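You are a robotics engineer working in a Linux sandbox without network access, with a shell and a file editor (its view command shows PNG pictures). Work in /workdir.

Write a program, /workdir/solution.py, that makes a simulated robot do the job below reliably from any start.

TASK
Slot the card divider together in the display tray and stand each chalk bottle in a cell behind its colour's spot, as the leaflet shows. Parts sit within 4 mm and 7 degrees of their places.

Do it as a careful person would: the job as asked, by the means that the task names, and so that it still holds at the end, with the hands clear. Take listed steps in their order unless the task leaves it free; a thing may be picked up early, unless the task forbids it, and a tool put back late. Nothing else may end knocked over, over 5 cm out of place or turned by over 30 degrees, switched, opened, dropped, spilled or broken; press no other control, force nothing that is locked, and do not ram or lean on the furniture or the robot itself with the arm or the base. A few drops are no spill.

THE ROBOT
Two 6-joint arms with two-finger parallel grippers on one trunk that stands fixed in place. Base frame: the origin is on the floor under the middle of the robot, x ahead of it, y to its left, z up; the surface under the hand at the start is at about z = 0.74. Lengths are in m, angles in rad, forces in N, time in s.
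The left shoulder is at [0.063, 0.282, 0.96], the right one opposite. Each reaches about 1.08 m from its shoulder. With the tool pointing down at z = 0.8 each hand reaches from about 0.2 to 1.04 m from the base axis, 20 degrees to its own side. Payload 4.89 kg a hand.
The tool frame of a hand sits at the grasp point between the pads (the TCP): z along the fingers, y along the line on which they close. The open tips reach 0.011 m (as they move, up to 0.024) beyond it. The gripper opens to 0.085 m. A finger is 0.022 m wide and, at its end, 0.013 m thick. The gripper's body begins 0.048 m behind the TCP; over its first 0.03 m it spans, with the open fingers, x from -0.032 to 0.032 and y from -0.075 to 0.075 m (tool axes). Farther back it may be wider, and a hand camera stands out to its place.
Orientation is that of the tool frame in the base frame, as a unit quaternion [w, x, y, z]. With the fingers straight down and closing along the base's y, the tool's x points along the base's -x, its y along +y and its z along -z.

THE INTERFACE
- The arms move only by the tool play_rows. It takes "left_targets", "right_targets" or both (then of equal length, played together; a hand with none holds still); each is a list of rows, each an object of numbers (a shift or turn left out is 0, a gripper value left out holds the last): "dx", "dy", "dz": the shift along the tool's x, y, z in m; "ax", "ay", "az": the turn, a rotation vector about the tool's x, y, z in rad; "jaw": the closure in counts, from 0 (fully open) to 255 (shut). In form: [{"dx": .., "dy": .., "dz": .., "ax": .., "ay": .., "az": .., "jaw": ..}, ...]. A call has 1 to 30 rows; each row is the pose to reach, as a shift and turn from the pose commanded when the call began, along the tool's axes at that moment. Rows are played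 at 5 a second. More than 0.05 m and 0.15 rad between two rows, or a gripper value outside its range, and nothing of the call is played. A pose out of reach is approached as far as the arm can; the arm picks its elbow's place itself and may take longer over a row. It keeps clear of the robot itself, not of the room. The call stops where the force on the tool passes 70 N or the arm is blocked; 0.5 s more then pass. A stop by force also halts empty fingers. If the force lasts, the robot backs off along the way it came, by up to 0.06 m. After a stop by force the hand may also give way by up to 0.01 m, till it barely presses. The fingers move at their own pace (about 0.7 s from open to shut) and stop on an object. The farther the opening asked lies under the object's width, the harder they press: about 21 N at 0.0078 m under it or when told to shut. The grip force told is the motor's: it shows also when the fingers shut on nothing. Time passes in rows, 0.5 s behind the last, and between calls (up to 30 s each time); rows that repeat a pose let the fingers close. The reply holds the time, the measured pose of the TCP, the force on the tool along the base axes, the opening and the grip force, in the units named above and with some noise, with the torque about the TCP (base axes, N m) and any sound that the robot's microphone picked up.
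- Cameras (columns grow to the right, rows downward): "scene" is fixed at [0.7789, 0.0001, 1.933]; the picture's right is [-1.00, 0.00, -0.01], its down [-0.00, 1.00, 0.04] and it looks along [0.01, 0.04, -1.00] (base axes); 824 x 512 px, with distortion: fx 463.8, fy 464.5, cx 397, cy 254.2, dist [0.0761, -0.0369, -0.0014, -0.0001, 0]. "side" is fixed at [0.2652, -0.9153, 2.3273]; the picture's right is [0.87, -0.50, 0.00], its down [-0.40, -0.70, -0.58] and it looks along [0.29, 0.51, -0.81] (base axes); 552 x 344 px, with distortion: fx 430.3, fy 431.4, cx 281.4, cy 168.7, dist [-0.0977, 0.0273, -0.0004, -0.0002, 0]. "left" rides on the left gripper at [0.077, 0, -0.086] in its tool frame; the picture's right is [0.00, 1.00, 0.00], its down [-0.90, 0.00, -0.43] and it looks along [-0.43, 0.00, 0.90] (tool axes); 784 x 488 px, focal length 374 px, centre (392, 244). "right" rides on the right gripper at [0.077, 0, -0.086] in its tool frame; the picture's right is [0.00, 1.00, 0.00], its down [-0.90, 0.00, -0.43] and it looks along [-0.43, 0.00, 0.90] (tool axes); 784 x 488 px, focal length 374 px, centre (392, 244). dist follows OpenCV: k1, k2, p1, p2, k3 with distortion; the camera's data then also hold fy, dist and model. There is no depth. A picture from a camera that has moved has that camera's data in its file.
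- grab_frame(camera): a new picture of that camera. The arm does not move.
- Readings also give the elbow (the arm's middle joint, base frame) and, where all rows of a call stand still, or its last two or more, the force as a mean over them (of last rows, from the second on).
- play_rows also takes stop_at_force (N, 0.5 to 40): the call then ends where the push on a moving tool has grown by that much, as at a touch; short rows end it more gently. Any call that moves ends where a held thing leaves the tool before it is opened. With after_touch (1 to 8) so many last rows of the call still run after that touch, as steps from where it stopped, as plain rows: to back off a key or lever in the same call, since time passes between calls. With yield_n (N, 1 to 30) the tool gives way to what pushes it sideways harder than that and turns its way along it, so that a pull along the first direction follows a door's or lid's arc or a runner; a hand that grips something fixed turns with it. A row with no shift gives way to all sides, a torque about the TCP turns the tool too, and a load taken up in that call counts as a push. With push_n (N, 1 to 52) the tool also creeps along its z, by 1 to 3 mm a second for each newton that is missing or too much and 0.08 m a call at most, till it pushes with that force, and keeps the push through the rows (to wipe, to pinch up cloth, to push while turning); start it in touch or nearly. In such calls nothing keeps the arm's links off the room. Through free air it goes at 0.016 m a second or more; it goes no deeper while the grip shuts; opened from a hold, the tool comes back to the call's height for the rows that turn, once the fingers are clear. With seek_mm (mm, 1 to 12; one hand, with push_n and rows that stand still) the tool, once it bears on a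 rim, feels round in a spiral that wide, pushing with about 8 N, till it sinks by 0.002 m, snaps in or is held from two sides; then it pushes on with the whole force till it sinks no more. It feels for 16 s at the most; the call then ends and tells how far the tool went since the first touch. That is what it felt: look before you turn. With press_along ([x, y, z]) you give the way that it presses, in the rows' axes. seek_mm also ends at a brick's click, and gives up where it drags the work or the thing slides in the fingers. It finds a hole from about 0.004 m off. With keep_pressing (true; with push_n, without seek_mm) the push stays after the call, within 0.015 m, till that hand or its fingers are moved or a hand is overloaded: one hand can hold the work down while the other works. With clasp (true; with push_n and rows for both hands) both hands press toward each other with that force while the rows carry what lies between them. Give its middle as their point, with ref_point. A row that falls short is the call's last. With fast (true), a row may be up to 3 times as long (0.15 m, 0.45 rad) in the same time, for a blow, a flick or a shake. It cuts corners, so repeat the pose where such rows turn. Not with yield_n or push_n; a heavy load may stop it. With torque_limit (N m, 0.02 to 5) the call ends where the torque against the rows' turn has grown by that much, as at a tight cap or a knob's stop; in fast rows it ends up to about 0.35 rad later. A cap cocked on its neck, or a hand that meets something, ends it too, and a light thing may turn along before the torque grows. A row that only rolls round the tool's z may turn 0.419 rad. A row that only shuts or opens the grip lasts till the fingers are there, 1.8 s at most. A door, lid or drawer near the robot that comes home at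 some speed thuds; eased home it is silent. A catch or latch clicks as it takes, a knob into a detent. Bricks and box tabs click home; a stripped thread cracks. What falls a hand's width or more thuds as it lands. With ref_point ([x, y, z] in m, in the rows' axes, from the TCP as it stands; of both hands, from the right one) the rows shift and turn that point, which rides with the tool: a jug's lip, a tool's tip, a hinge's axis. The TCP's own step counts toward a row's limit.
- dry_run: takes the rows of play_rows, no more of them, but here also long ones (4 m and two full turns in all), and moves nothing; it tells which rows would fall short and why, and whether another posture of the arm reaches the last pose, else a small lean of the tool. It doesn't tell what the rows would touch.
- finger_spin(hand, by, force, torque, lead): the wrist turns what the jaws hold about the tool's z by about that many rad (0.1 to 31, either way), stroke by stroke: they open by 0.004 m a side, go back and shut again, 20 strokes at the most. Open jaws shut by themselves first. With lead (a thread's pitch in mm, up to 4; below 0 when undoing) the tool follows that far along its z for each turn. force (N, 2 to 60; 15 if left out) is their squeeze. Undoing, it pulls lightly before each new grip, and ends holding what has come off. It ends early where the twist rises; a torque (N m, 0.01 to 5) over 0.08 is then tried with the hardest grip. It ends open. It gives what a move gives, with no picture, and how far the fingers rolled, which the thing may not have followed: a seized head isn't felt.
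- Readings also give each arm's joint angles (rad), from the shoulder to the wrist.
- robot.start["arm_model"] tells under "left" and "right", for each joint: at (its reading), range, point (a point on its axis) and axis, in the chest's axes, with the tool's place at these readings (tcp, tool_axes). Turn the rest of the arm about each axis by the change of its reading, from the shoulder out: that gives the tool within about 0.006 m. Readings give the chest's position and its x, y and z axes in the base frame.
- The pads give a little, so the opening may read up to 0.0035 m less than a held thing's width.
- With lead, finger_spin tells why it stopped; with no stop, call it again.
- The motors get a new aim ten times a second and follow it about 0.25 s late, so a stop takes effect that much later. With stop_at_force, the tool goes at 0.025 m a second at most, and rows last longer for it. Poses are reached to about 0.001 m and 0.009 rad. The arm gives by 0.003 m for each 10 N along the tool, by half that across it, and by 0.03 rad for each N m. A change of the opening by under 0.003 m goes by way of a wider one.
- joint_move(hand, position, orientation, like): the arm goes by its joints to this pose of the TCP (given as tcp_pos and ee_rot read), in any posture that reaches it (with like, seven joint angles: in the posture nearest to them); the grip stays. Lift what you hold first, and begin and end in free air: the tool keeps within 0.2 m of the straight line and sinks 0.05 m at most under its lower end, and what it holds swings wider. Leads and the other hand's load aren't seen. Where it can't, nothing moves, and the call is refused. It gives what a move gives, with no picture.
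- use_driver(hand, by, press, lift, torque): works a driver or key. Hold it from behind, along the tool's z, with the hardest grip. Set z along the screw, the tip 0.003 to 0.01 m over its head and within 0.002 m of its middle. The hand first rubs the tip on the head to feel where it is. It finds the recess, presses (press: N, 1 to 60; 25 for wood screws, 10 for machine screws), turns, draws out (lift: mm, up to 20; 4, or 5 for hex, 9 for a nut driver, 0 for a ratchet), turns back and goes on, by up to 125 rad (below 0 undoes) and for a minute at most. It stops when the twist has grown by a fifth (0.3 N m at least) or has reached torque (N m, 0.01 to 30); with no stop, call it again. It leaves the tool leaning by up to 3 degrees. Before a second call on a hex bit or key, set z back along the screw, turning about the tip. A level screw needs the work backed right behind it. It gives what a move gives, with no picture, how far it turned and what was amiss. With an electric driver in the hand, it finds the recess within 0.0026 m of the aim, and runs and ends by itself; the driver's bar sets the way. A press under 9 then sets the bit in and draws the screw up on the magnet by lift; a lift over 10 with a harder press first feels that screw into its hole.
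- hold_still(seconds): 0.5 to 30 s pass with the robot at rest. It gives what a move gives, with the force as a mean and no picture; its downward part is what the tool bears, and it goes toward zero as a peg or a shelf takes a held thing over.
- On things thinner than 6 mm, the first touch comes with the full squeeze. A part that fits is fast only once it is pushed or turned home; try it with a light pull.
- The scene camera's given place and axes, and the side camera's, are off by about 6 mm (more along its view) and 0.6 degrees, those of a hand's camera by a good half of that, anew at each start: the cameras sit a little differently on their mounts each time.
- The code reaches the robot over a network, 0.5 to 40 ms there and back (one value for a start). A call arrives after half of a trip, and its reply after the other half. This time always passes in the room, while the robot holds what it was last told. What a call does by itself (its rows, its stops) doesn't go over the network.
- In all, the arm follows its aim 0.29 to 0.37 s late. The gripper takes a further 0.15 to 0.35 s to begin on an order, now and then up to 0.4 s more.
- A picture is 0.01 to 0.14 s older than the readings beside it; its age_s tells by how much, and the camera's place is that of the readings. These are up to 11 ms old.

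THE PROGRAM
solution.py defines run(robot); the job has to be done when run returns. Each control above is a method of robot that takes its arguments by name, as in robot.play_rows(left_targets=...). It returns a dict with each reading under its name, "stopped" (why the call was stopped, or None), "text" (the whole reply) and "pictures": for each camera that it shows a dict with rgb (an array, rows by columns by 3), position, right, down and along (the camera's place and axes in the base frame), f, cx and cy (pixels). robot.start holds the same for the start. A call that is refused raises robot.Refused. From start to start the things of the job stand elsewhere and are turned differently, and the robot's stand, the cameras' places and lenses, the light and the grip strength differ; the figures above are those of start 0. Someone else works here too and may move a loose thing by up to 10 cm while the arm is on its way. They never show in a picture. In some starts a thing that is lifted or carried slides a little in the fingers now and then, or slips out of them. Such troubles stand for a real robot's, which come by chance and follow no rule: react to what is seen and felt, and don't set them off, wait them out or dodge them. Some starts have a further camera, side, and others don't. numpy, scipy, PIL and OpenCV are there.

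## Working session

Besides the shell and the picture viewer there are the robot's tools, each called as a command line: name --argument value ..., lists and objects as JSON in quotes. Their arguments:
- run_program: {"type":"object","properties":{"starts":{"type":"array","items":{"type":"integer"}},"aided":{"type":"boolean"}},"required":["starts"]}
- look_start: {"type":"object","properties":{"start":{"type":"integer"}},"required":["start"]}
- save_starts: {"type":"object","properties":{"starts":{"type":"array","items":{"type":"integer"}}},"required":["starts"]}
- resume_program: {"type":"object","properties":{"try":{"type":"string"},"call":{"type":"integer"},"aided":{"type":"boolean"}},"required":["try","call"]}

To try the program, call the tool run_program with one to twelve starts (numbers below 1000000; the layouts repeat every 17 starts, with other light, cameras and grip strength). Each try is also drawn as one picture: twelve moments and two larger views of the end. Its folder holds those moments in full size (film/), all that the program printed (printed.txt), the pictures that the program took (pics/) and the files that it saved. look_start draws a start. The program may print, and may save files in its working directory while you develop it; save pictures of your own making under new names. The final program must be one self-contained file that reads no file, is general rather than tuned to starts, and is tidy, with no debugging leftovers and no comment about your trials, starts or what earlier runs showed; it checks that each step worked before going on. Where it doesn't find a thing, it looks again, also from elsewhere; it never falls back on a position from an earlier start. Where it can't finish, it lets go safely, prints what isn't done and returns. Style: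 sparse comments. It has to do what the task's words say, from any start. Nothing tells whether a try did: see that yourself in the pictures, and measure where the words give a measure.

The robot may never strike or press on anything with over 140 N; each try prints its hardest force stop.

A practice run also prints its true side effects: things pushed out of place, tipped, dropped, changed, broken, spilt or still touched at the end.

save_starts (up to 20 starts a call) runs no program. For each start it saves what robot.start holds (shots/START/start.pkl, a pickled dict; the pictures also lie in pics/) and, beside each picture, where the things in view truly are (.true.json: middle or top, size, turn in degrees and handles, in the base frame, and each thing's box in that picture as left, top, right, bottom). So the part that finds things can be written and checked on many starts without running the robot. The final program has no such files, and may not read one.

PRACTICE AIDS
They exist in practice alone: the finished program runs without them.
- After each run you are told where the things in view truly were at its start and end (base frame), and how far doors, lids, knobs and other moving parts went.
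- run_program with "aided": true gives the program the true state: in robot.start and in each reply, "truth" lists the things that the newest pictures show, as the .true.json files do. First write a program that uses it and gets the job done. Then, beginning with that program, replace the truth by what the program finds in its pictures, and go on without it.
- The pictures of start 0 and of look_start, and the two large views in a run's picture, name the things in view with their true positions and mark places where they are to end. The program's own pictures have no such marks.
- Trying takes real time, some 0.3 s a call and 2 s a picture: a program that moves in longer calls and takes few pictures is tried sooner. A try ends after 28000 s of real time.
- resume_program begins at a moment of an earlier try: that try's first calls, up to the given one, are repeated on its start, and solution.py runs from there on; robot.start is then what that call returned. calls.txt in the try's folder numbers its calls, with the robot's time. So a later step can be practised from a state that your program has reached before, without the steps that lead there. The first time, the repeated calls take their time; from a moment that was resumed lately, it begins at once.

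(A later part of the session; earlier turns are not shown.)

```bash
cd /workdir && wc -l src/*.py && cat dev/s3.py && cat build.sh && cat dev/wrap.py
```

```text
  145 src/a_base.py
  216 src/b_view.py
  109 src/c_tray.py
   91 src/d_strips.py
  106 src/e_bottles.py
  147 src/f_strays.py
  217 src/g_hand.py
  631 src/h_job.py
 1662 total
import sys,re,time,ast,pickle; sys.path.insert(0,'dev')
from s1 import *
import solution as S
class R: start=pickle.load(open(sorted(glob.glob('shots/*/start.pkl'))[0],'rb'))
cache='dev/strays.pkl'; old=pickle.load(open(cache,'rb')) if os.path.exists(cache) else {}
prev={}
for k,(r,n,ds,block,tray,grooves) in enumerate(cases()):
    length=LONG if len(grooves)==3 else SHORT
    others=[block.strip(g) for g in grooves]+prev.setdefault(r,[])
    t0=time.time()
    if k not in old:
        P=[Lines(vw(d)) for d in ds]; G=guess_loose_strips(length,P,others)
        old[k]=[(g.top,g.axes,fit_loose_strip(g,P,(1.5,))[0]) for g in G]
    if not old[k]: print(k,'none'); continue
    s=S.Strip(length,*old[k][0][:2]); prev[r].append(s)
    t=min(true(ds[-1],'strip'),key=lambda t:np.linalg.norm(np.array(t['centre'])-s.middle))
    job=S.Job(R); job.block,job.tray,job.grooves=S.Block(*block.values),S.Tray(*tray.values),grooves
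    t1=time.time(); plan=None if s.upright else job.plan_lift(s,job.things())
    if not plan and not s.upright and length==SHORT and grooves:
        job.grooves=[]; plan=job.plan_lift(s,job.things()); late='late '
    else: late=''
    txt='upright' if s.upright else 'DRAG' if not plan else late+('W' if plan[0][2][1]>0.01 else 'P')+' %s at %s | offer %s R %s'%(np.round(tool_angles(plan[0][1])),np.round((plan[0][0]-s.top)@s.axes*1000),np.round(tool_angles(plan[1][0][1])),np.round(tool_angles(plan[1][1].axes@plan[1][2][1])))
    print(k,'L' if length==LONG else 's',np.round([g[2] for g in old[k]],2),'err',np.round((s.middle-t['centre'])*1000),'z %.3f tilt %d'%(t['centre'][2],t['tilt']),txt,'%.0f+%.0fs'%(t1-t0,time.time()-t1))
pickle.dump(old,open(cache,'wb'))
#!/bin/sh
cd /workdir; cat src/[a-z]_*.py > solution.py
[ "$1" = dev ] && cat dev/wrap.py >> solution.py
python3 -m pyflakes solution.py 2>/dev/null; python3 -c "import solution"


# ---- development wrapper: logs only ----
_run = run


def run(robot):
    import sys, pickle, traceback, inspect, time
    from scipy.optimize import linear_sum_assignment as lsa
    out = sys.stdout
    sys.stdout = open("log.txt", "w", buffering=1)
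    np.set_printoptions(suppress=True, precision=4, linewidth=200)
    S = dict(n=0, r=dict(robot.start), held={}, known=[dict(t) for t in robot.start.get("truth", [])], events=[], hands={})

    def where():
        return "/".join(f.function for f in inspect.stack(0)[::-1] if f.function in vars(Job) and f.function != "do" or f.function in ("lower",))

    def event(*a):
        print(*a)
        S["events"].append(" ".join(map(str, a))[:150])

    def nearest(names, p):
        c = [t for t in S["r"].get("truth", []) if any(n in t["name"] for n in names)]
        return min(c, key=lambda t: np.linalg.norm(np.array(t["centre"]) - p)) if c else None

    def watch(r):
        S["r"].update(r)
        clock = S["r"]["clock"]
        extra = [l for l in r.get("text", "").split("\n") if l and not l.startswith(("left", "right", "chest", "clock", "stopped"))]
        if extra and "clock" in r:
            print("TEXT", clock, extra)
        if r.get("stopped"):
            print("STOP", clock, where(), r["stopped"][:50], "L", r["left_tcp_pos"], "R", r["right_tcp_pos"])
        if "truth" not in r:
            return
        for side, h in S["hands"].items():
            if h.holding and "clock" in r:
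                p = np.array(r[side + "_tcp_pos"]); R = Rotation.from_quat(np.roll(r[side + "_ee_rot"], -1)).as_matrix()
                H = S["held"].get(side)
                t = nearest([H["name"]] if H else ["strip", "bottle"], p + (R @ H["rel"] if H else -0.03 * UP))
                if not t:
                    continue
                rel = R.T @ (np.array(t["centre"]) - p)
                if not H:
                    S["held"][side] = dict(name=t["name"], rel=rel, t=clock, z=p[2]); print("grip", clock, t["name"], r[side + "_grip_width"], r[side + "_gripper_force"], np.round(tool_angles(R)), np.round(rel * 1000, 1))
                elif np.linalg.norm(rel - H["rel"]) > 0.0018:
                    print("SLID", clock, "after %.1f s dz %.3f" % (clock - H["t"], p[2] - H["z"]), t["name"], np.round(R @ (rel - H["rel"]) * 1000, 1), t["centre"], t["yaw"], t["tilt"], t["foot_top_z"], r[side + "_grip_width"])
                    H["rel"] = rel
            elif not h.holding:
                S["held"].pop(side, None)
        for name in {t["name"] for t in r["truth"]}:
            A = [t for t in r["truth"] if t["name"] == name]; B = [k for k in S["known"] if k["name"] == name]
            D = np.array([[np.linalg.norm(np.array(k["centre"]) - t["centre"]) ** 0.5 for k in B] for t in A]).reshape(len(A), len(B))
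            ii, jj = lsa(D)
            for i, j in zip(ii, jj):
                if D[i, j] ** 2 > 0.005:
                    if not any(H["name"] == name for H in S["held"].values()):
                        print("MOVED", clock, where(), name, B[j]["centre"], A[i]["centre"], B[j]["yaw"], A[i]["yaw"], A[i]["tilt"], "R", S["r"]["right_tcp_pos"], "L", S["r"]["left_tcp_pos"])
                    B[j].update(A[i])
            S["known"].extend(dict(A[i]) for i in range(len(A)) if i not in ii)

    class Proxy:
        Refused, state = robot.Refused, S
        start = {k: v for k, v in robot.start.items() if k != "truth"}

        def __getattr__(self, name):
            def call(**kw):
                S["calls"] = S.get("calls", 0) + 1
                r = inject(robot, name, kw, where(), S) if "inject" in globals() else None
                r = r or getattr(robot, name)(**kw)
                watch(r)
                S["last"] = r
                return {k: v for k, v in r.items() if k != "truth"}
            return call

    look, init, play, grip = Hand.look, Hand.__init__, Hand._play, Hand.grip

    def logged_look(self):
        view = look(self)
        r = S["last"]; pic = dict(r["pictures"][self.side]); pic["png"] = cv2.imencode(".png", pic.pop("rgb"))[1]; S["n"] += 1
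        pickle.dump(dict(pic=pic, truth=r.get("truth"), p=self.tcp, R=self.axes, side=self.side, w=self.width, mount=self.mount, call=S["calls"]),
                    open("%03d_%s_%s.pkl" % (S["n"], self.side, where().split("/")[-1]), "wb"))
        return view

    def logged_init(self, *a):
        init(self, *a); S["hands"][self.side] = self

    def logged_play(self, poses, jaw=None, touch=None, push=None):
        try:
            ok = play(self, poses, jaw, touch, push)
        except Lost:
            event("LOST", S["r"]["clock"], "call", S["calls"], where(), self.tcp)
            raise
        S.setdefault("errs", []).append(self.tcp - poses[-1][0] if ok else np.zeros(3))
        return ok

    def logged_grip(self, *a):
        ok = grip(self, *a)
        print("call", S["calls"], where(), "grip", ok, self.width)
        watch({k: v for k, v in S["r"].items() if k not in ("text", "stopped")})
        return ok

    feel = Job.feel_down

    def logged_feel(self, hand, tcp, enough, nudges, force=5):
        n = S["calls"]
        t = nearest(["strip", "bottle"], hand.tcp - 0.03 * UP)
        print("call", n, "feel", where(), "aim", tcp, "thing", t and (t["centre"], t["yaw"], t["tilt"], t["foot_top_z"]), "tcp", hand.tcp)
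        ok = feel(self, hand, tcp, enough, nudges, force)
        print("   felt", ok, "calls", S["calls"] - n, "above %.4f" % (hand.tcp[2] - tcp[2]), S["r"][hand.side + "_force"])
        if S["calls"] - n > 2:
            event("NUDGED", where(), S["calls"] - n, ok)
        return ok

    inspect_, see_ = Job.inspect_cell, Job.see_divider

    def logged_inspect(self, cell, views):
        ok = inspect_(self, cell, views)
        m = self.tray.cell(*cell); t = nearest(["bottle"], m + 0.055 * UP); b = self.cells.get(cell)
        print("CELL", cell, ok, "seen", b and np.round((b.foot - m)[:2] * 1000, 1), "true", t and (np.round((t["centre"] - m)[:2] * 1000, 1), t["tilt"]), where())
        if not ok and b:
            event("OFFCELL", cell, b and np.round((b.foot - m)[:2] * 1000, 1))
        return ok

    def logged_see(self, slots, views):
        strips = see_(self, slots, views)
        for slot, q in zip(slots, strips):
            seat = self.seat(slot); t = nearest(["long" if slot is None else "short"], seat.top)
            print("STRIP", slot, q and np.round(np.r_[(q.top - seat.top) * 1000, q.yaw, q.pitch], 1), "true", t and (np.round((t["centre"] - seat.top + 0.035 * UP) * 1000, 1), t["yaw"], t["tilt"]))
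        return strips

    right_ = Job.right_bottle

    def logged_right(self, bottle):
        print("RIGHTING call", S["calls"], bottle.paint, bottle.point(0.055), round(heading(bottle.axis)))
        right_(self, bottle)
        print("RIGHTED", [(t["centre"], t["tilt"]) for t in S["known"] if bottle.paint in t["name"]])

    Job.right_bottle = logged_right
    Job.inspect_cell, Job.see_divider = logged_inspect, logged_see
    Hand.look, Hand.__init__, Hand._play, Hand.grip, Job.feel_down = logged_look, logged_init, logged_play, logged_grip, logged_feel
    t0 = time.process_time()
    try:
        _run(Proxy())
    except Exception:
        traceback.print_exc(file=sys.stdout)
    E = np.array(S.get("errs", [[0, 0, 0]])) * 1000
    print("aim errors", E.std(0), np.percentile(np.abs(E), 98, axis=0), "cpu %.0f" % (time.process_time() - t0), "clock", S["r"]["clock"], "calls", S.get("calls"), "pics", S["n"])
    lines = open("log.txt").read().split("\n")
    sys.stdout = out
    print("\n".join(S["events"][:8] + [l[:200] for l in lines if l.startswith(("Not ", "The ", "Trace")) or "Error" in l]))
```

```bash
cd /workdir && cat src/a_base.py src/b_view.py src/c_tray.py
```

```text
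"""Builds the card divider in the display tray and fills its cells with the chalk bottles."""
import functools
import itertools

import cv2
import numpy as np
from scipy.ndimage import gaussian_filter1d
from scipy.spatial import cKDTree
from scipy.spatial.transform import Rotation

UP = np.array([0.0, 0.0, 1.0])
FLIP = np.diag([-1.0, 1.0, -1.0])
LENS = np.array([0.077, 0.0, -0.086])
LENS_AXES = np.array([[0.0, 1.0, 0.0], [-0.90259, 0.0, -0.4305], [-0.4305, 0.0, 0.90259]])

TABLE = 0.74
RIM = 0.804
TRAY_DEPTH = 0.054
TRAY_HALF = np.array([0.052, 0.105])
WALL = 0.003
PITCH = 0.053
CARD = 0.003
CARD_WIDTHS = (0.0012, 0.006)
STRIP_HEIGHT = 0.07
LONG, SHORT = 0.207, 0.101
GROOVES = (0.0825, -0.0825, -0.0275, 0.0275)
GROOVE_FLOOR = 0.008
BLOCK = np.array([0.22, 0.12, 0.024])
BODY = 0.0225
# A bottle's parts, as (height, radius).
HEEL = ((0.0, 0.0215), (0.018, BODY))
LABEL = ((0.018, BODY), (0.052, BODY))
SHOULDER = ((0.052, BODY), (0.0705, BODY), (0.085, 0.012))
CAP = ((0.088, 0.0132), (0.1105, 0.0132))
CIRCLE = np.array([(np.cos(a), np.sin(a)) for a in np.linspace(0, 2 * np.pi, 24, endpoint=False)])
COLOURS = ("red", "yellow", "blue", "green")

# Grasps are planned for a point on the pads, this far beyond the TCP.
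PAD = 0.012
STRIP_BITE = 0.013
# Any lower, and the pads' ends catch on the cap's lower edge.
CAP_BITE = 0.103
BODY_BITE = 0.058
CARRY = 1.0


def rot(vector):
    return Rotation.from_rotvec(vector).as_matrix()


def rotvec(matrix):
    return Rotation.from_matrix(matrix).as_rotvec()


def unit(v):
    return v / np.maximum(np.linalg.norm(v, axis=-1, keepdims=True), 1e-12)


def first(option):
    return option[0]


def frame(x, y):
    """Axes with the first along x and the second towards y."""
    z = unit(np.cross(x, y))
    return np.column_stack([unit(x), np.cross(z, unit(x)), z])


def wrap(degrees):
    return (degrees + 180) % 360 - 180


def flat(yaw):
    return np.array([np.cos(np.radians(yaw)), np.sin(np.radians(yaw)), 0.0])


def heading(v):
    return np.degrees(np.arctan2(v[1], v[0]))


def turn(yaw):
    return rot(UP * np.radians(yaw))


def at_height(p, z):
    return np.array([p[0], p[1], z])


def box(low, high):
    return np.array(list(itertools.product(*zip(low, high))), float)


def skin(corners, spacing=0.006):
    """Points on the faces of a box."""
    sides = corners[[4, 2, 1]] - corners[0]
    steps = [np.linspace(0, 1, 2 + int(np.linalg.norm(side) / spacing)) for side in sides]
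    shares = np.stack(np.meshgrid(*steps), axis=-1).reshape(-1, 3)
    return corners[0] + shares[np.any(shares % 1 == 0, axis=1)] @ sides


def tool(yaw=0.0, lean=0.0, roll=0.0):
    """Tool axes: straight down at zero, the fingers pointing towards yaw when leaning."""
    return Rotation.from_euler("ZYX", [yaw, -lean, roll], degrees=True).as_matrix() @ FLIP


def tool_angles(axes):
    return Rotation.from_matrix(axes @ FLIP).as_euler("ZYX", degrees=True) * [1, -1, 1]


def tcp_for(point, axes):
    return point - PAD * axes[:, 2]


def tip_reach(width):
    return 0.011 + 0.013 * np.sqrt(max(0.0, 1 - (width / 0.0856) ** 2))


def finger_boxes(width, knuckles=True):
    """Corners of the pads and the links behind them, in the tool frame."""
    tip, y = tip_reach(width), width / 2
    parts = [box([-0.011, y, tip - 0.038], [0.011, y + 0.014, tip]),
             box([-0.014, y, tip - 0.05], [0.014, y + 0.021, tip - 0.034]),
             box([-0.02, y - 0.004, tip - 0.07], [0.02, y + 0.022, tip - 0.046]),
             box([-0.008, y, tip - 0.062], [0.008, y + 0.04, tip - 0.041])]
    parts += [box([-0.015, 0.0, -0.06], [0.015, 0.075, -0.05])] * knuckles
    return parts + [part * [1, -1, 1] for part in parts]


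@functools.lru_cache(None)
def hand_boxes(*widths):
    """The fingers at these openings, the camera, the gripper's body and the wrist."""
    camera = LENS + box([-0.023, -0.023, -0.028], [0.023, 0.023, 0.002]) @ LENS_AXES
    fingers = [part for width in widths for part in finger_boxes(width, knuckles=False)]
    return np.array(fingers + [camera, box([-0.036, -0.04, -0.15], [0.036, 0.04, -0.05]),
                               box([-0.05, -0.05, -0.3], [0.05, 0.05, -0.15])])


def hand_room(tcp, axes, widths, points):
    """The least gap, up to 0.02 m, between the hand and the points or the table."""
    parts, local = hand_boxes(*widths), (points - tcp) @ axes
    local = local[np.all(np.abs(local - [0.03, 0, -0.13]) < [0.11, 0.11, 0.18], axis=1)]
    gaps = [np.maximum(part.min(axis=0) - local, local - part.max(axis=0)).max(axis=1).min(initial=0.02) for part in parts]
    return min(*gaps, tcp[2] + (parts @ axes[2]).min() - TABLE)


# Hue as the angle of (log red/green, log blue/green), its leeway, and the least and most chroma.
PAINTS = {"red": (-3, 20, 0.5, 9), "yellow": (-80, 11, 0.65, 9), "green": (-147, 25, 0.35, 9),
          "blue": (127, 25, 0.4, 9), "brown": (-55, 13, 0.22, 0.9)}
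OPPONENTS = {"red": (1, -0.5, -0.5), "yellow": (0.5, 0.5, -1), "green": (-0.7, 1, -0.3),
             "blue": (-0.7, -0.3, 1), "brown": (1, 0, -1)}


def camera_axes(picture):
    return Rotation.from_matrix(np.array([picture[k] for k in ("right", "down", "along")], float)).as_matrix()


class View:
    """A hand camera's picture, taken at a tool pose; mount is the camera's offset from its given place."""

    def __init__(self, picture, tcp, axes, width, mount=None):
        self.tcp, self.tool_axes, self.width = tcp, axes, width
        self.focal = picture["f"]
        self.middle = np.array([picture["cx"], picture["cy"]]) - 0.5
        rgb = np.asarray(picture["rgb"])
        self.shape = rgb.shape[:2]
        self.set_mount(np.zeros(6) if mount is None else mount)
        hidden = self.render([tcp + part @ axes.T for part in finger_boxes(width)])
        grow = 25 if mount is None else 7
        self.free = cv2.dilate(hidden.astype(np.uint8), np.ones((grow, grow), np.uint8)) == 0
        self._balance(cv2.GaussianBlur(rgb.astype(np.float32), (0, 0), 0.7))
        light = self.rgb @ np.array([0.3, 0.4, 0.3], np.float32)
        self.cache = {"light": light, "shade": 40 * np.log(light + 10)}

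    def set_mount(self, mount):
        self.mount = np.array(mount)
        self.place = self.tcp + self.tool_axes @ (LENS + mount[:3])
        self.axes = rot(mount[3:]) @ LENS_AXES @ self.tool_axes.T

    def _balance(self, rgb):
        some = np.log(rgb[::4, ::4][self.free[::4, ::4]] + 6)
        some = some[some[:, 1] > np.log(35)] if (some[:, 1] > np.log(35)).any() else some
        tint, cast = some - some[:, 1:2], np.zeros(3)
        for radius in (0.28, 0.15, 0.08):
            grey = np.linalg.norm(tint - cast, axis=1) < radius
            if grey.sum() > 100:
                cast = np.median(tint[grey], axis=0)
        self.rgb = rgb * (np.exp(-cast) * 110 / np.exp(np.median(some[:, 1]))).astype(np.float32)

    def channel(self, name):
        if name not in self.cache:
            self.cache[name] = self.rgb @ np.array(OPPONENTS[name], np.float32)
        return self.cache[name]

    def mask(self, paint):
        if "hue" not in self.cache:
            log = np.log(cv2.GaussianBlur(self.rgb, (0, 0), 0.8) + 6)
            a, b = log[..., 0] - log[..., 1], log[..., 2] - log[..., 1]
            self.cache["hue"] = np.degrees(np.arctan2(b, a)), np.hypot(a, b)
        if ("mask", paint) not in self.cache:
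            hue, chroma = self.cache["hue"]
            aim, leeway, least, most = PAINTS[paint]
            found = (np.abs(wrap(hue - aim)) < leeway) & (chroma > least) & (chroma < most) & self.free
            speck = np.ones((3, 3), np.uint8)
            self.cache["mask", paint] = cv2.morphologyEx(found.astype(np.uint8), cv2.MORPH_OPEN, speck) > 0
        return self.cache["mask", paint]

    def votes(self, paint):
        """1 where the colour shows, -1 where it doesn't, 0 where another bottle or a finger may hide it."""
        if ("votes", paint) not in self.cache:
            others = np.any([self.mask(other) for other in COLOURS if other != paint], axis=0)
            votes = np.where(self.mask(paint), 1.0, np.where(others | ~self.free, 0.0, -1.0))
            self.cache["votes", paint] = cv2.GaussianBlur(votes.astype(np.float32), (0, 0), 1.5)
        return self.cache["votes", paint]

    def pixel(self, points):
        local = (np.asarray(points) - self.place) @ self.axes.T
        return local[..., :2] / np.maximum(local[..., 2:], 0.005) * self.focal + self.middle

    def rays(self, pixels):
        xy = (np.asarray(pixels, float) - self.middle) / self.focal
        return unit(np.concatenate([xy, np.ones_like(xy[..., :1])], axis=-1) @ self.axes)

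    def on_level(self, pixels, z):
        rays = self.rays(pixels)
        return self.place + rays * (z - self.place[2]) / np.minimum(rays[..., 2:], -1e-3)

    def sees(self, points, border=3):
        u, v = np.moveaxis(np.rint(self.pixel(points)).astype(int), -1, 0)
        rows, columns = self.shape
        inside = (u >= border) & (u < columns - border) & (v >= border) & (v < rows - border)
        return inside & self.free[np.clip(v, 0, rows - 1), np.clip(u, 0, columns - 1)]

    def sample(self, image, pixels):
        pixels = np.asarray(pixels, np.float32)
        grid = pixels.reshape(len(pixels), -1, 2)
        values = cv2.remap(np.asarray(image, np.float32), grid, None, cv2.INTER_LINEAR, borderMode=cv2.BORDER_REPLICATE)
        return values.reshape(pixels.shape[:-1])

    def render(self, bodies, shrink=1, window=None):
        """The silhouette of convex bodies, each given by its corners."""
        left, top, right, bottom = window or (0, 0, -(-self.shape[1] // shrink), -(-self.shape[0] // shrink))
        image = np.zeros((bottom - top, right - left), np.uint8)
        for corners in bodies:
            pixels = np.clip(self.pixel(corners) / shrink - (left, top), -4000, 4000)
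            cv2.fillConvexPoly(image, cv2.convexHull(np.rint(pixels * 16).astype(np.int32)), 1, shift=4)
        return image > 0

    def blobs(self, paint, least_area, z, bridge=1):
        """Patches of a colour, each with its pixels and where they would lie at height z."""
        mask = self.mask(paint)
        count, labels = cv2.connectedComponents(cv2.dilate(mask.astype(np.uint8), np.ones((bridge, bridge), np.uint8)))
        labels[~mask] = 0
        found = []
        for label in np.flatnonzero(np.bincount(labels.ravel(), minlength=count) > 20):
            if label:
                pixels = np.argwhere(labels == label)[:, ::-1]
                points = self.on_level(pixels, z)
                middle = np.median(points, axis=0)
                area = len(pixels) * (np.linalg.norm(middle - self.place) / self.focal) ** 2
                if area > least_area and 0.4 < middle[0] < 1.35 and abs(middle[1]) < 0.9:
                    found.append((labels == label, points))
        return found


class Edge:
    """Model points on an edge, with the channel that is higher towards the inner points."""

    def __init__(self, view, points, tangents, inner, channel, usable=True):
        self.view, self.channel = view, channel
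        self.pixels = view.pixel(points)
        self.points, self.tangents, self.inner, self.usable = points, tangents, inner, usable

    def response(self, grid, along, normals):
        image = self.view.channel(self.channel)
        ahead, behind = (np.mean([self.view.sample(image, grid + (k * along + side * normals)[:, None])
                                  for k in (-1.5, 0, 1.5)], axis=0) for side in (0.5, -0.5))
        return (ahead - behind - 1.5) / 4

    def search(self, reach):
        """Where the edge lies near each point, its normal, how clear it is and whether it should show."""
        view = self.view
        along = unit(view.pixel(self.points + 1e-4 * self.tangents) - self.pixels)
        normals = along[:, ::-1] * [1, -1]
        normals *= np.where(np.sum(normals * (view.pixel(self.inner) - self.pixels), axis=1) < 0, -1, 1)[:, None]
        steps = np.arange(-reach - 0.5, reach + 0.51, 0.5)
        value = self.response(self.pixels[:, None] + steps[:, None] * normals[:, None], along, normals)
        peaks = (value[:, 1:-1] >= value[:, :-2]) & (value[:, 1:-1] >= value[:, 2:])
        score = value[:, 1:-1] * peaks * np.exp(-0.5 * (steps[1:-1] / reach) ** 2)
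        best, rows = score.argmax(axis=1) + 1, np.arange(len(value))
        before, top, after = (value[rows, best + k] for k in (-1, 0, 1))
        offset = steps[best] + 0.25 * np.clip((before - after) / np.minimum(before - 2 * top + after, -1e-6), -1, 1)
        wanted = view.sees(self.points) & self.usable
        weight = np.clip(top, 0, 1) * (score.max(axis=1) > 0) * wanted
        return self.pixels + offset[:, None] * normals, normals, weight, wanted


class Crest(Edge):
    """Points a millimetre apart along a card's cut edge, which is known by its stripes."""

    def response(self, grid, along, normals):
        view = self.view
        width = np.abs(np.sum((view.pixel(self.inner) - self.pixels) * normals, axis=1))
        shade = np.mean([view.sample(view.channel("shade"), grid + (k * width[:, None] * normals)[:, None])
                         for k in np.linspace(-0.4, 0.4, 5)], axis=0) / 40
        ripple = gaussian_filter1d(shade, 0.6, axis=0) - gaussian_filter1d(shade, 2.5, axis=0)
        seen = (view.sees(self.points) & self.usable)[:, None]
        energy = gaussian_filter1d(np.minimum(np.abs(ripple), 0.15) * seen, 6, axis=0)
        return (energy - 0.015) / 0.02


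def line(a, b, count, trim=0.04):
    points = a + np.linspace(trim, 1 - trim, count)[:, None] * (b - a)
    return points, np.tile(unit(b - a), (count, 1))


def fit_edges(model, guess, spread, reaches):
    """Moves the parameters till model(parameters) lies on the pictures' edges.

    Gives the parameters, their standard errors and the share of the visible edge points that agree.
    """
    guess, spread = np.array(guess, float), np.array(spread, float)
    x = guess.copy()
    for reach in reaches:
        marks, normals, weight, wanted = (np.concatenate(part) for part in zip(*[e.search(reach) for e in model(x)]))

        def misses(at):
            return np.sum((np.concatenate([e.pixels for e in model(at)]) - marks) * normals, axis=1)

        start = misses(x)
        slopes = np.stack([(misses(x + 0.01 * step) - start) / 0.01 for step in np.diag(spread)], axis=1)
        change, miss = np.zeros(len(x)), start
        for scale in np.geomspace(reach, max(0.5, reach / 6), 6):
            trust = weight / (1 + (miss / scale) ** 2) ** 2
            normal = slopes.T @ (slopes * trust[:, None]) + np.eye(len(x))
            change = -np.linalg.solve(normal, slopes.T @ (trust * start) + (x - guess) / spread)
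            miss = start + slopes @ change
        x = x + change * spread
    agreeing = np.sum((np.abs(miss) < 1.2) & (weight > 0.1)) / max(wanted.sum(), 12)
    return x, np.sqrt(np.diag(np.linalg.inv(normal))) * spread, agreeing


def climb(score, start, steps, halvings=3):
    x, steps = np.array(start, float), np.array(steps, float)
    best = score(x)
    for _ in range(halvings + 1):
        for _ in range(25):
            before, moves = best, np.diag(steps)[steps > 0]
            for step in np.vstack([moves, -moves]):
                value = score(x + step)
                if value > best:
                    x, best = x + step, value
            if best == before:
                break
        steps = steps / 2
    return best, x


def overlap(a, b):
    return np.count_nonzero(a & b) / max(np.count_nonzero(a | b), 1)


class Tray:
    """Its frame lies in the middle of the rim, x from the spots' wall to the back and y to the left."""

    def __init__(self, x, y, z=RIM, yaw=0.0):
        self.values = np.array([x, y, z, yaw], float)
        self.middle, self.yaw, self.axes = self.values[:3], yaw, turn(yaw)
        self.floor = z - TRAY_DEPTH

    def point(self, x, y, z=0.0):
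        return self.middle + self.axes @ [x, y, z]

    def local(self, points):
        return (np.asarray(points) - self.middle) @ self.axes

    def corners(self, z=0.0, grow=0.0):
        x, y = TRAY_HALF + grow
        return np.array([self.point(i * x, j * y, z) for i, j in ((1, 1), (1, -1), (-1, -1), (-1, 1))])

    def covers(self, p, grow=0.0):
        return bool(np.all(np.abs(self.local(p)[:2]) < TRAY_HALF + grow))

    def cell(self, row, column):
        return self.point((0.5 - row) * PITCH, (1.5 - column) * PITCH, -TRAY_DEPTH)

    def skin(self):
        """Points on the walls, and on the stops and the plate of the jig around them."""
        rings = [(z, WALL / 2) for z in np.linspace(-0.06, 0, 11)]
        rings += [(-0.042, 0.008), (-0.042, 0.013), (-0.042, 0.018), (-0.05, 0.018), (-0.058, 0.025), (-0.058, 0.032)]
        return np.concatenate([line(self.corners(*ring)[i], self.corners(*ring)[i - 1], 20 + i % 2 * 20, 0)[0]
                               for ring in rings for i in range(4)])

    def within(self, view, points, z, margin):
        """Whether the lines of sight to the points cross the tray's inside at height z."""
        rays = points - view.place
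        crossing = view.place + rays * (z - view.place[2]) / np.minimum(rays[:, 2:], -1e-6)
        return np.all(np.abs(self.local(crossing)[:, :2]) < TRAY_HALF - margin, axis=1)

    def edges(self, view, rough=False):
        """The floor's and the rim's edges; if rough, only those that bound the dark floor in the picture."""
        top, bottom, outer = self.corners(), self.corners(-TRAY_DEPTH), self.corners(0, WALL)
        found = []
        for i in range(4):
            count = 24 if i % 2 == 0 else 48
            floor, tangents = line(bottom[i], bottom[i - 1], count, 0.08)
            rim, _ = line(top[i], top[i - 1], count)
            channel = "shade" if rough else "light"
            found += [Edge(view, floor, tangents, floor + 0.01 * UP, channel, self.within(view, floor, RIM, 0.003)),
                      Edge(view, rim, tangents, outer[i], channel, self.within(view, rim, self.floor, 0.003) | (not rough))]
        return found


def find_tray(view):
    """The tray by its brown floor, seen through the opening, inside a white rim."""
    best, found = 0.6, None
    for patch, points in view.blobs("brown", 0.003, RIM - TRAY_DEPTH):
        patch, free = patch[::2, ::2], view.free[::2, ::2]

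        def score(x):
            tray = Tray(x[0], x[1], RIM, x[2])
            floor = view.render([tray.corners(-TRAY_DEPTH)], 2) & view.render([tray.corners()], 2)
            return overlap(floor & free, patch)

        middle = np.median(points, axis=0)
        start = max(([middle[0], middle[1], yaw] for yaw in range(-75, 90, 15)), key=score)
        value, x = climb(score, start, [0.01, 0.01, 6])
        if value > best and view.sees(Tray(x[0], x[1], RIM, x[2]).corners()).sum() >= 3:
            spread = [0.01, 0.01, 0.004, 3]
            x, _, _ = fit_edges(lambda t: Tray(*t).edges(view, True), [x[0], x[1], RIM, x[2]], spread, (10, 5))
            x, _, agreeing = fit_edges(lambda t: Tray(*t).edges(view), x, spread, (3, 2))
            if agreeing > 0.7:
                best, found = value, Tray(*x)
    return found


def calibrate(tray, groups):
    """Fits the tray and, for each group of views, the mount of the camera that took them."""
    def model(x, rough=False):
        edges = []
        for k, views in enumerate(groups):
            for view in views:
                view.set_mount(x[4 + 6 * k:10 + 6 * k])
                edges += Tray(*x[:4]).edges(view, rough)
        return edges

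    x = np.concatenate([at_height(tray.middle, RIM), [tray.yaw]] + [views[0].mount for views in groups])
    spread = [0.01, 0.01, 0.0002, 2] + ([0.004] * 3 + [0.008] * 3) * len(groups)
    x, _, _ = fit_edges(lambda at: model(at, True), x, spread, (24, 14, 8, 4))
    x, _, agreeing = fit_edges(model, x, spread, (4, 2.5, 2))
    model(x)
    return Tray(*x[:4]) if agreeing > 0.8 else None


def refit_tray(tray, views):
    """The tray by its rim alone, for when it is no longer empty."""
    x, _, agreeing = fit_edges(lambda at: [e for view in views for e in Tray(*at).edges(view)[1::2]],
                               tray.values, [0.002, 0.002, 0.0001, 0.5], (5, 3, 2))
    return Tray(*x) if agreeing > 0.8 else tray


def read_spots(tray, views):
    """The colours of the spots on the front wall from left to right, or None."""
    spots = []
    for column in range(4):
        patch = np.array([tray.point(-TRAY_HALF[0] - WALL, (1.5 - column) * PITCH + y, z)
                          for y in np.linspace(-0.008, 0.008, 9) for z in np.linspace(-0.05, -0.008, 22)])
        counts = {paint: sum(np.sum(view.sample(view.mask(paint), view.pixel(patch)) * view.sees(patch))
                             for view in views if tray.local(view.place)[0] < -0.08) for paint in COLOURS}
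        spots.append(max(counts, key=counts.get) if max(counts.values()) > 20 else None)
    return spots if set(spots) == set(COLOURS) else None
```

```bash
cd /workdir && cat src/d_strips.py src/e_bottles.py
```

```text
class Strip:
    """Its frame lies in the middle of the top edge, x along that edge and z up."""

    def __init__(self, length, top, axes):
        self.length, self.top, self.axes = length, top, axes
        self.middle = self.point(0, 0, -STRIP_HEIGHT / 2)
        self.yaw, self.pitch = heading(axes[:, 0]), np.degrees(np.arcsin(np.clip(axes[2, 0], -1, 1)))
        self.upright = axes[2, 2] > 0.99

    def point(self, x, y=0.0, z=0.0):
        return self.top + self.axes @ [x, y, z]

    def moved(self, shift, degrees=(0, 0, 0)):
        return Strip(self.length, self.point(*shift), self.axes @ rot(np.radians(degrees)))

    def within(self, other, reach=0.008):
        """Whether it takes up about the same room as the other strip or a part of it."""
        half = np.array([other.length, CARD, STRIP_HEIGHT]) / 2
        return bool(np.all(np.abs((self.corners() - other.middle) @ other.axes) < half + reach))

    def corners(self):
        half = np.array([self.length, CARD, STRIP_HEIGHT]) / 2
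        return self.middle + box(-half, half) @ self.axes.T

    def edges(self, view, usable=lambda points: True):
        half = self.length / 2
        points, tangents = line(self.point(0.004 - half), self.point(half - 0.004), round(self.length * 1000) - 7, 0)
        found = [Crest(view, points, tangents, points + CARD * self.axes[:, 1], "light", usable(points))]
        ahead, aside, _ = (view.place - self.top) @ self.axes
        for end in (-half, half):
            face = np.sign(aside) * np.sign(half - ahead * np.sign(end)) * CARD / 2
            points, tangents = line(self.point(end, face, -0.004), self.point(end, face, -0.018), 12, 0)
            found.append(Edge(view, points, tangents, self.point(0, face, -0.01), "brown",
                              usable(points) & (abs(aside) > 0.03)))
        return found


def fit_strip(strip, views, spread, reaches, usable=lambda points: True):
    """The strip where the views show it, or None; spread is along, across, up, yaw and pitch."""
    def moved(x):
        return strip.moved(x[:3], (0, x[4], x[3]))

    x, _, agreeing = fit_edges(lambda at: [e for view in views for e in moved(at).edges(view, usable)],
                               np.zeros(5), spread, reaches)
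    return moved(x) if agreeing > 0.5 else None


class Block:
    """The grooved block; its yaw points from the short strips to the long one."""

    def __init__(self, x, y, yaw):
        self.values = np.array([x, y, yaw], float)
        self.foot, self.yaw = np.array([x, y, TABLE]), yaw

    def corners(self):
        return self.foot + box(-BLOCK * [0.5, 0.5, 0], BLOCK * [0.5, 0.5, 1]) @ turn(self.yaw).T

    def strip(self, groove):
        top = self.foot + GROOVES[groove] * flat(self.yaw) + (GROOVE_FLOOR + STRIP_HEIGHT) * UP
        return Strip(SHORT if groove else LONG, top, turn(self.yaw - 90))

    def match(self, view, patch, grooves, strays, shrink):
        strips = [self.strip(groove) for groove in grooves] + strays
        shape = view.render([self.corners()] + [strip.corners() for strip in strips], shrink)
        return overlap(shape & view.free[::shrink, ::shrink], patch[::shrink, ::shrink])


def find_block(view, grooves, strays, tray, known=None):
    """The block with strips in the given grooves, by its outline; strays are strips that lie elsewhere."""
    best, found = 0.8, None
    for patch, points in view.blobs("brown", 0.008, TABLE + BLOCK[2], bridge=5):
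        middle = np.median(points, axis=0)
        if tray.covers(middle, 0.02):
            continue
        joined = [strip for strip in strays if patch[view.render([strip.corners()])].any()]

        def fit(start, shrink, steps, halvings):
            return climb(lambda x: Block(*x).match(view, patch, grooves, joined, shrink), start, steps, halvings)

        yaws = range(0, 360, 20) if known is None else known.yaw + np.arange(-60, 61, 20)
        starts = [(*middle[:2], yaw) for yaw in yaws] + ([] if known is None else [known.values])
        rough = [fit(start, 4, [0.02, 0.02, 10], 1) for start in starts]
        for _, start in sorted(rough, key=lambda result: -result[0])[:3]:
            value, x = fit(start, 2, [0.006, 0.006, 3], 3)
            if value > best and view.sees(Block(*x).corners()).sum() >= 4:
                best, found = value, Block(*x)
    return found




class Bottle:
    """Known by the middle of its foot and the direction of its axis."""

    def __init__(self, paint, foot, axis=UP):
        self.paint, self.foot, self.axis = paint, np.array(foot, float), unit(np.array(axis, float))
        self.standing = self.axis[2] > 0.9

    def point(self, height):
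        return self.foot + height * self.axis

    def near(self, other):
        return np.linalg.norm(self.point(0.06) - other.point(0.06)) < 0.03

    def rings(self, profile):
        first = unit(np.cross(self.axis, [1.0, 0, 0] if self.standing else UP))
        circle = CIRCLE @ [first, np.cross(self.axis, first)]
        return np.vstack([self.point(height) + radius * circle for height, radius in profile])

    def skin(self):
        heights = np.linspace(0, CAP[1][0], 15)
        return self.rings(zip(heights, np.interp(heights, *zip(*HEEL, *SHOULDER, *CAP))))

    def hull(self):
        return self.rings(CAP + SHOULDER + (() if self.standing else HEEL))

    def votes(self, view):
        """The picture's votes within the outline of the coloured parts, less what the label hides of them."""
        pixels = np.clip(view.pixel(self.hull()), 0, np.array(view.shape[::-1]) - 1).astype(int)
        (left, top), (right, bottom) = pixels.min(axis=0), pixels.max(axis=0) + 1
        eye = (view.place - self.foot) @ self.axis
        parts = (SHOULDER, CAP) + (() if self.standing else (HEEL, LABEL))
        painted = np.zeros((bottom - top, right - left), bool)
        for part in sorted(parts, key=lambda p: min(eye - p[0][0], p[-1][0] - eye)):
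            painted[view.render([self.rings(part)], window=(left, top, right, bottom))] = part is not LABEL
        return view.votes(self.paint)[top:bottom, left:right][painted]

    def edges(self, view):
        """The far arcs of an upright bottle's cap and shoulder, which show above the divider."""
        away = heading(self.foot - view.place)
        outward = np.array([flat(away + angle) for angle in range(-100, 101, 8)])
        return [Edge(view, self.point(height) + radius * outward, np.cross(outward, UP), self.point(height), self.paint)
                for height, radius in (CAP[1], SHOULDER[1])]

    def shares(self, views):
        """For each view that shows most of the bottle, how well it agrees: 1 at best."""
        found = [self.votes(view) for view in views if view.sees(self.hull()).mean() > 0.6]
        return [votes.sum() / np.abs(votes).sum() for votes in found if np.abs(votes).sum() > 0.4 * len(votes) > 0]


def fit_bottle(make, steps, views, halvings=3):
    """The best of the bottles make(parameters), starting from zero."""
    return make(climb(lambda x: sum(make(x).votes(view).sum() for view in views), np.zeros(len(steps)), steps, halvings)[1])


def refit_bottle(bottle, views, step=0.004, halvings=4):
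    """The bottle near where it was, standing or lying as before."""
    def make(x):
        spin = turn(x[2] if len(x) > 2 else 0)
        return Bottle(bottle.paint, bottle.point(0.06) + [x[0], x[1], 0] - 0.06 * spin @ bottle.axis, spin @ bottle.axis)

    steps = [step, step] if bottle.standing else [step, step, 2000 * step]
    return fit_bottle(make, steps, views, halvings)


def bottle_in_cell(bottle, views):
    """The bottle as it stands in the tray near there, or None."""
    rough = refit_bottle(bottle, views, 0.002, 1)
    if min(rough.shares(views), default=0) < 0.35 or not rough.near(bottle):
        return None
    x, errors, _ = fit_edges(lambda at: [e for view in views for e in Bottle(bottle.paint, at).edges(view)],
                             rough.foot, [0.003, 0.003, 0.0001], (6, 4, 2))
    return Bottle(bottle.paint, x) if errors.max() < 0.001 else None


def find_bottles(views, paint, tray):
    """The bottles of a colour on the table on which two or more views agree."""
    found, tried = [], []
    for view in views:
        room = cv2.distanceTransform(view.mask(paint).astype(np.uint8), cv2.DIST_L2, 3)
        peaks = np.argwhere((room > 6) & (room == cv2.dilate(room, np.ones((21, 21), np.uint8))))[:, ::-1]
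        for peak in peaks:
            high, low = view.on_level(peak, TABLE + 0.07), view.on_level(peak, TABLE + BODY)
            if tray.covers(high, 0.02) or not 0.4 < high[0] < 1.25 or abs(high[1]) > 0.9:
                continue
            if any(np.linalg.norm(high - p) < 0.005 for p in tried) or any(covers(b, view, peak) for b in found):
                continue
            tried.append(high)
            lying = [Bottle(paint, low - 0.065 * flat(yaw), flat(yaw)) for yaw in range(0, 360, 20)]
            guesses = Bottle(paint, at_height(high, TABLE)), max(lying, key=lambda b: b.votes(view).sum())
            for guess in guesses:
                bottle = refit_bottle(guess, [view], 0.008, 1)
                if min(bottle.shares([view]), default=0) < 0.55:
                    continue
                bottle = refit_bottle(bottle, views, 0.004, 2)
                shares = bottle.shares(views)
                least = 0.75 if bottle.standing else 0.65
                if len(shares) > 1 and min(shares) > least and not any(bottle.near(other) for other in found):
                    found.append(bottle)
                    break
    return found


def covers(bottle, view, pixel):
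    return view.render([bottle.rings(HEEL + SHOULDER), bottle.rings(CAP)])[pixel[1], pixel[0]]
```

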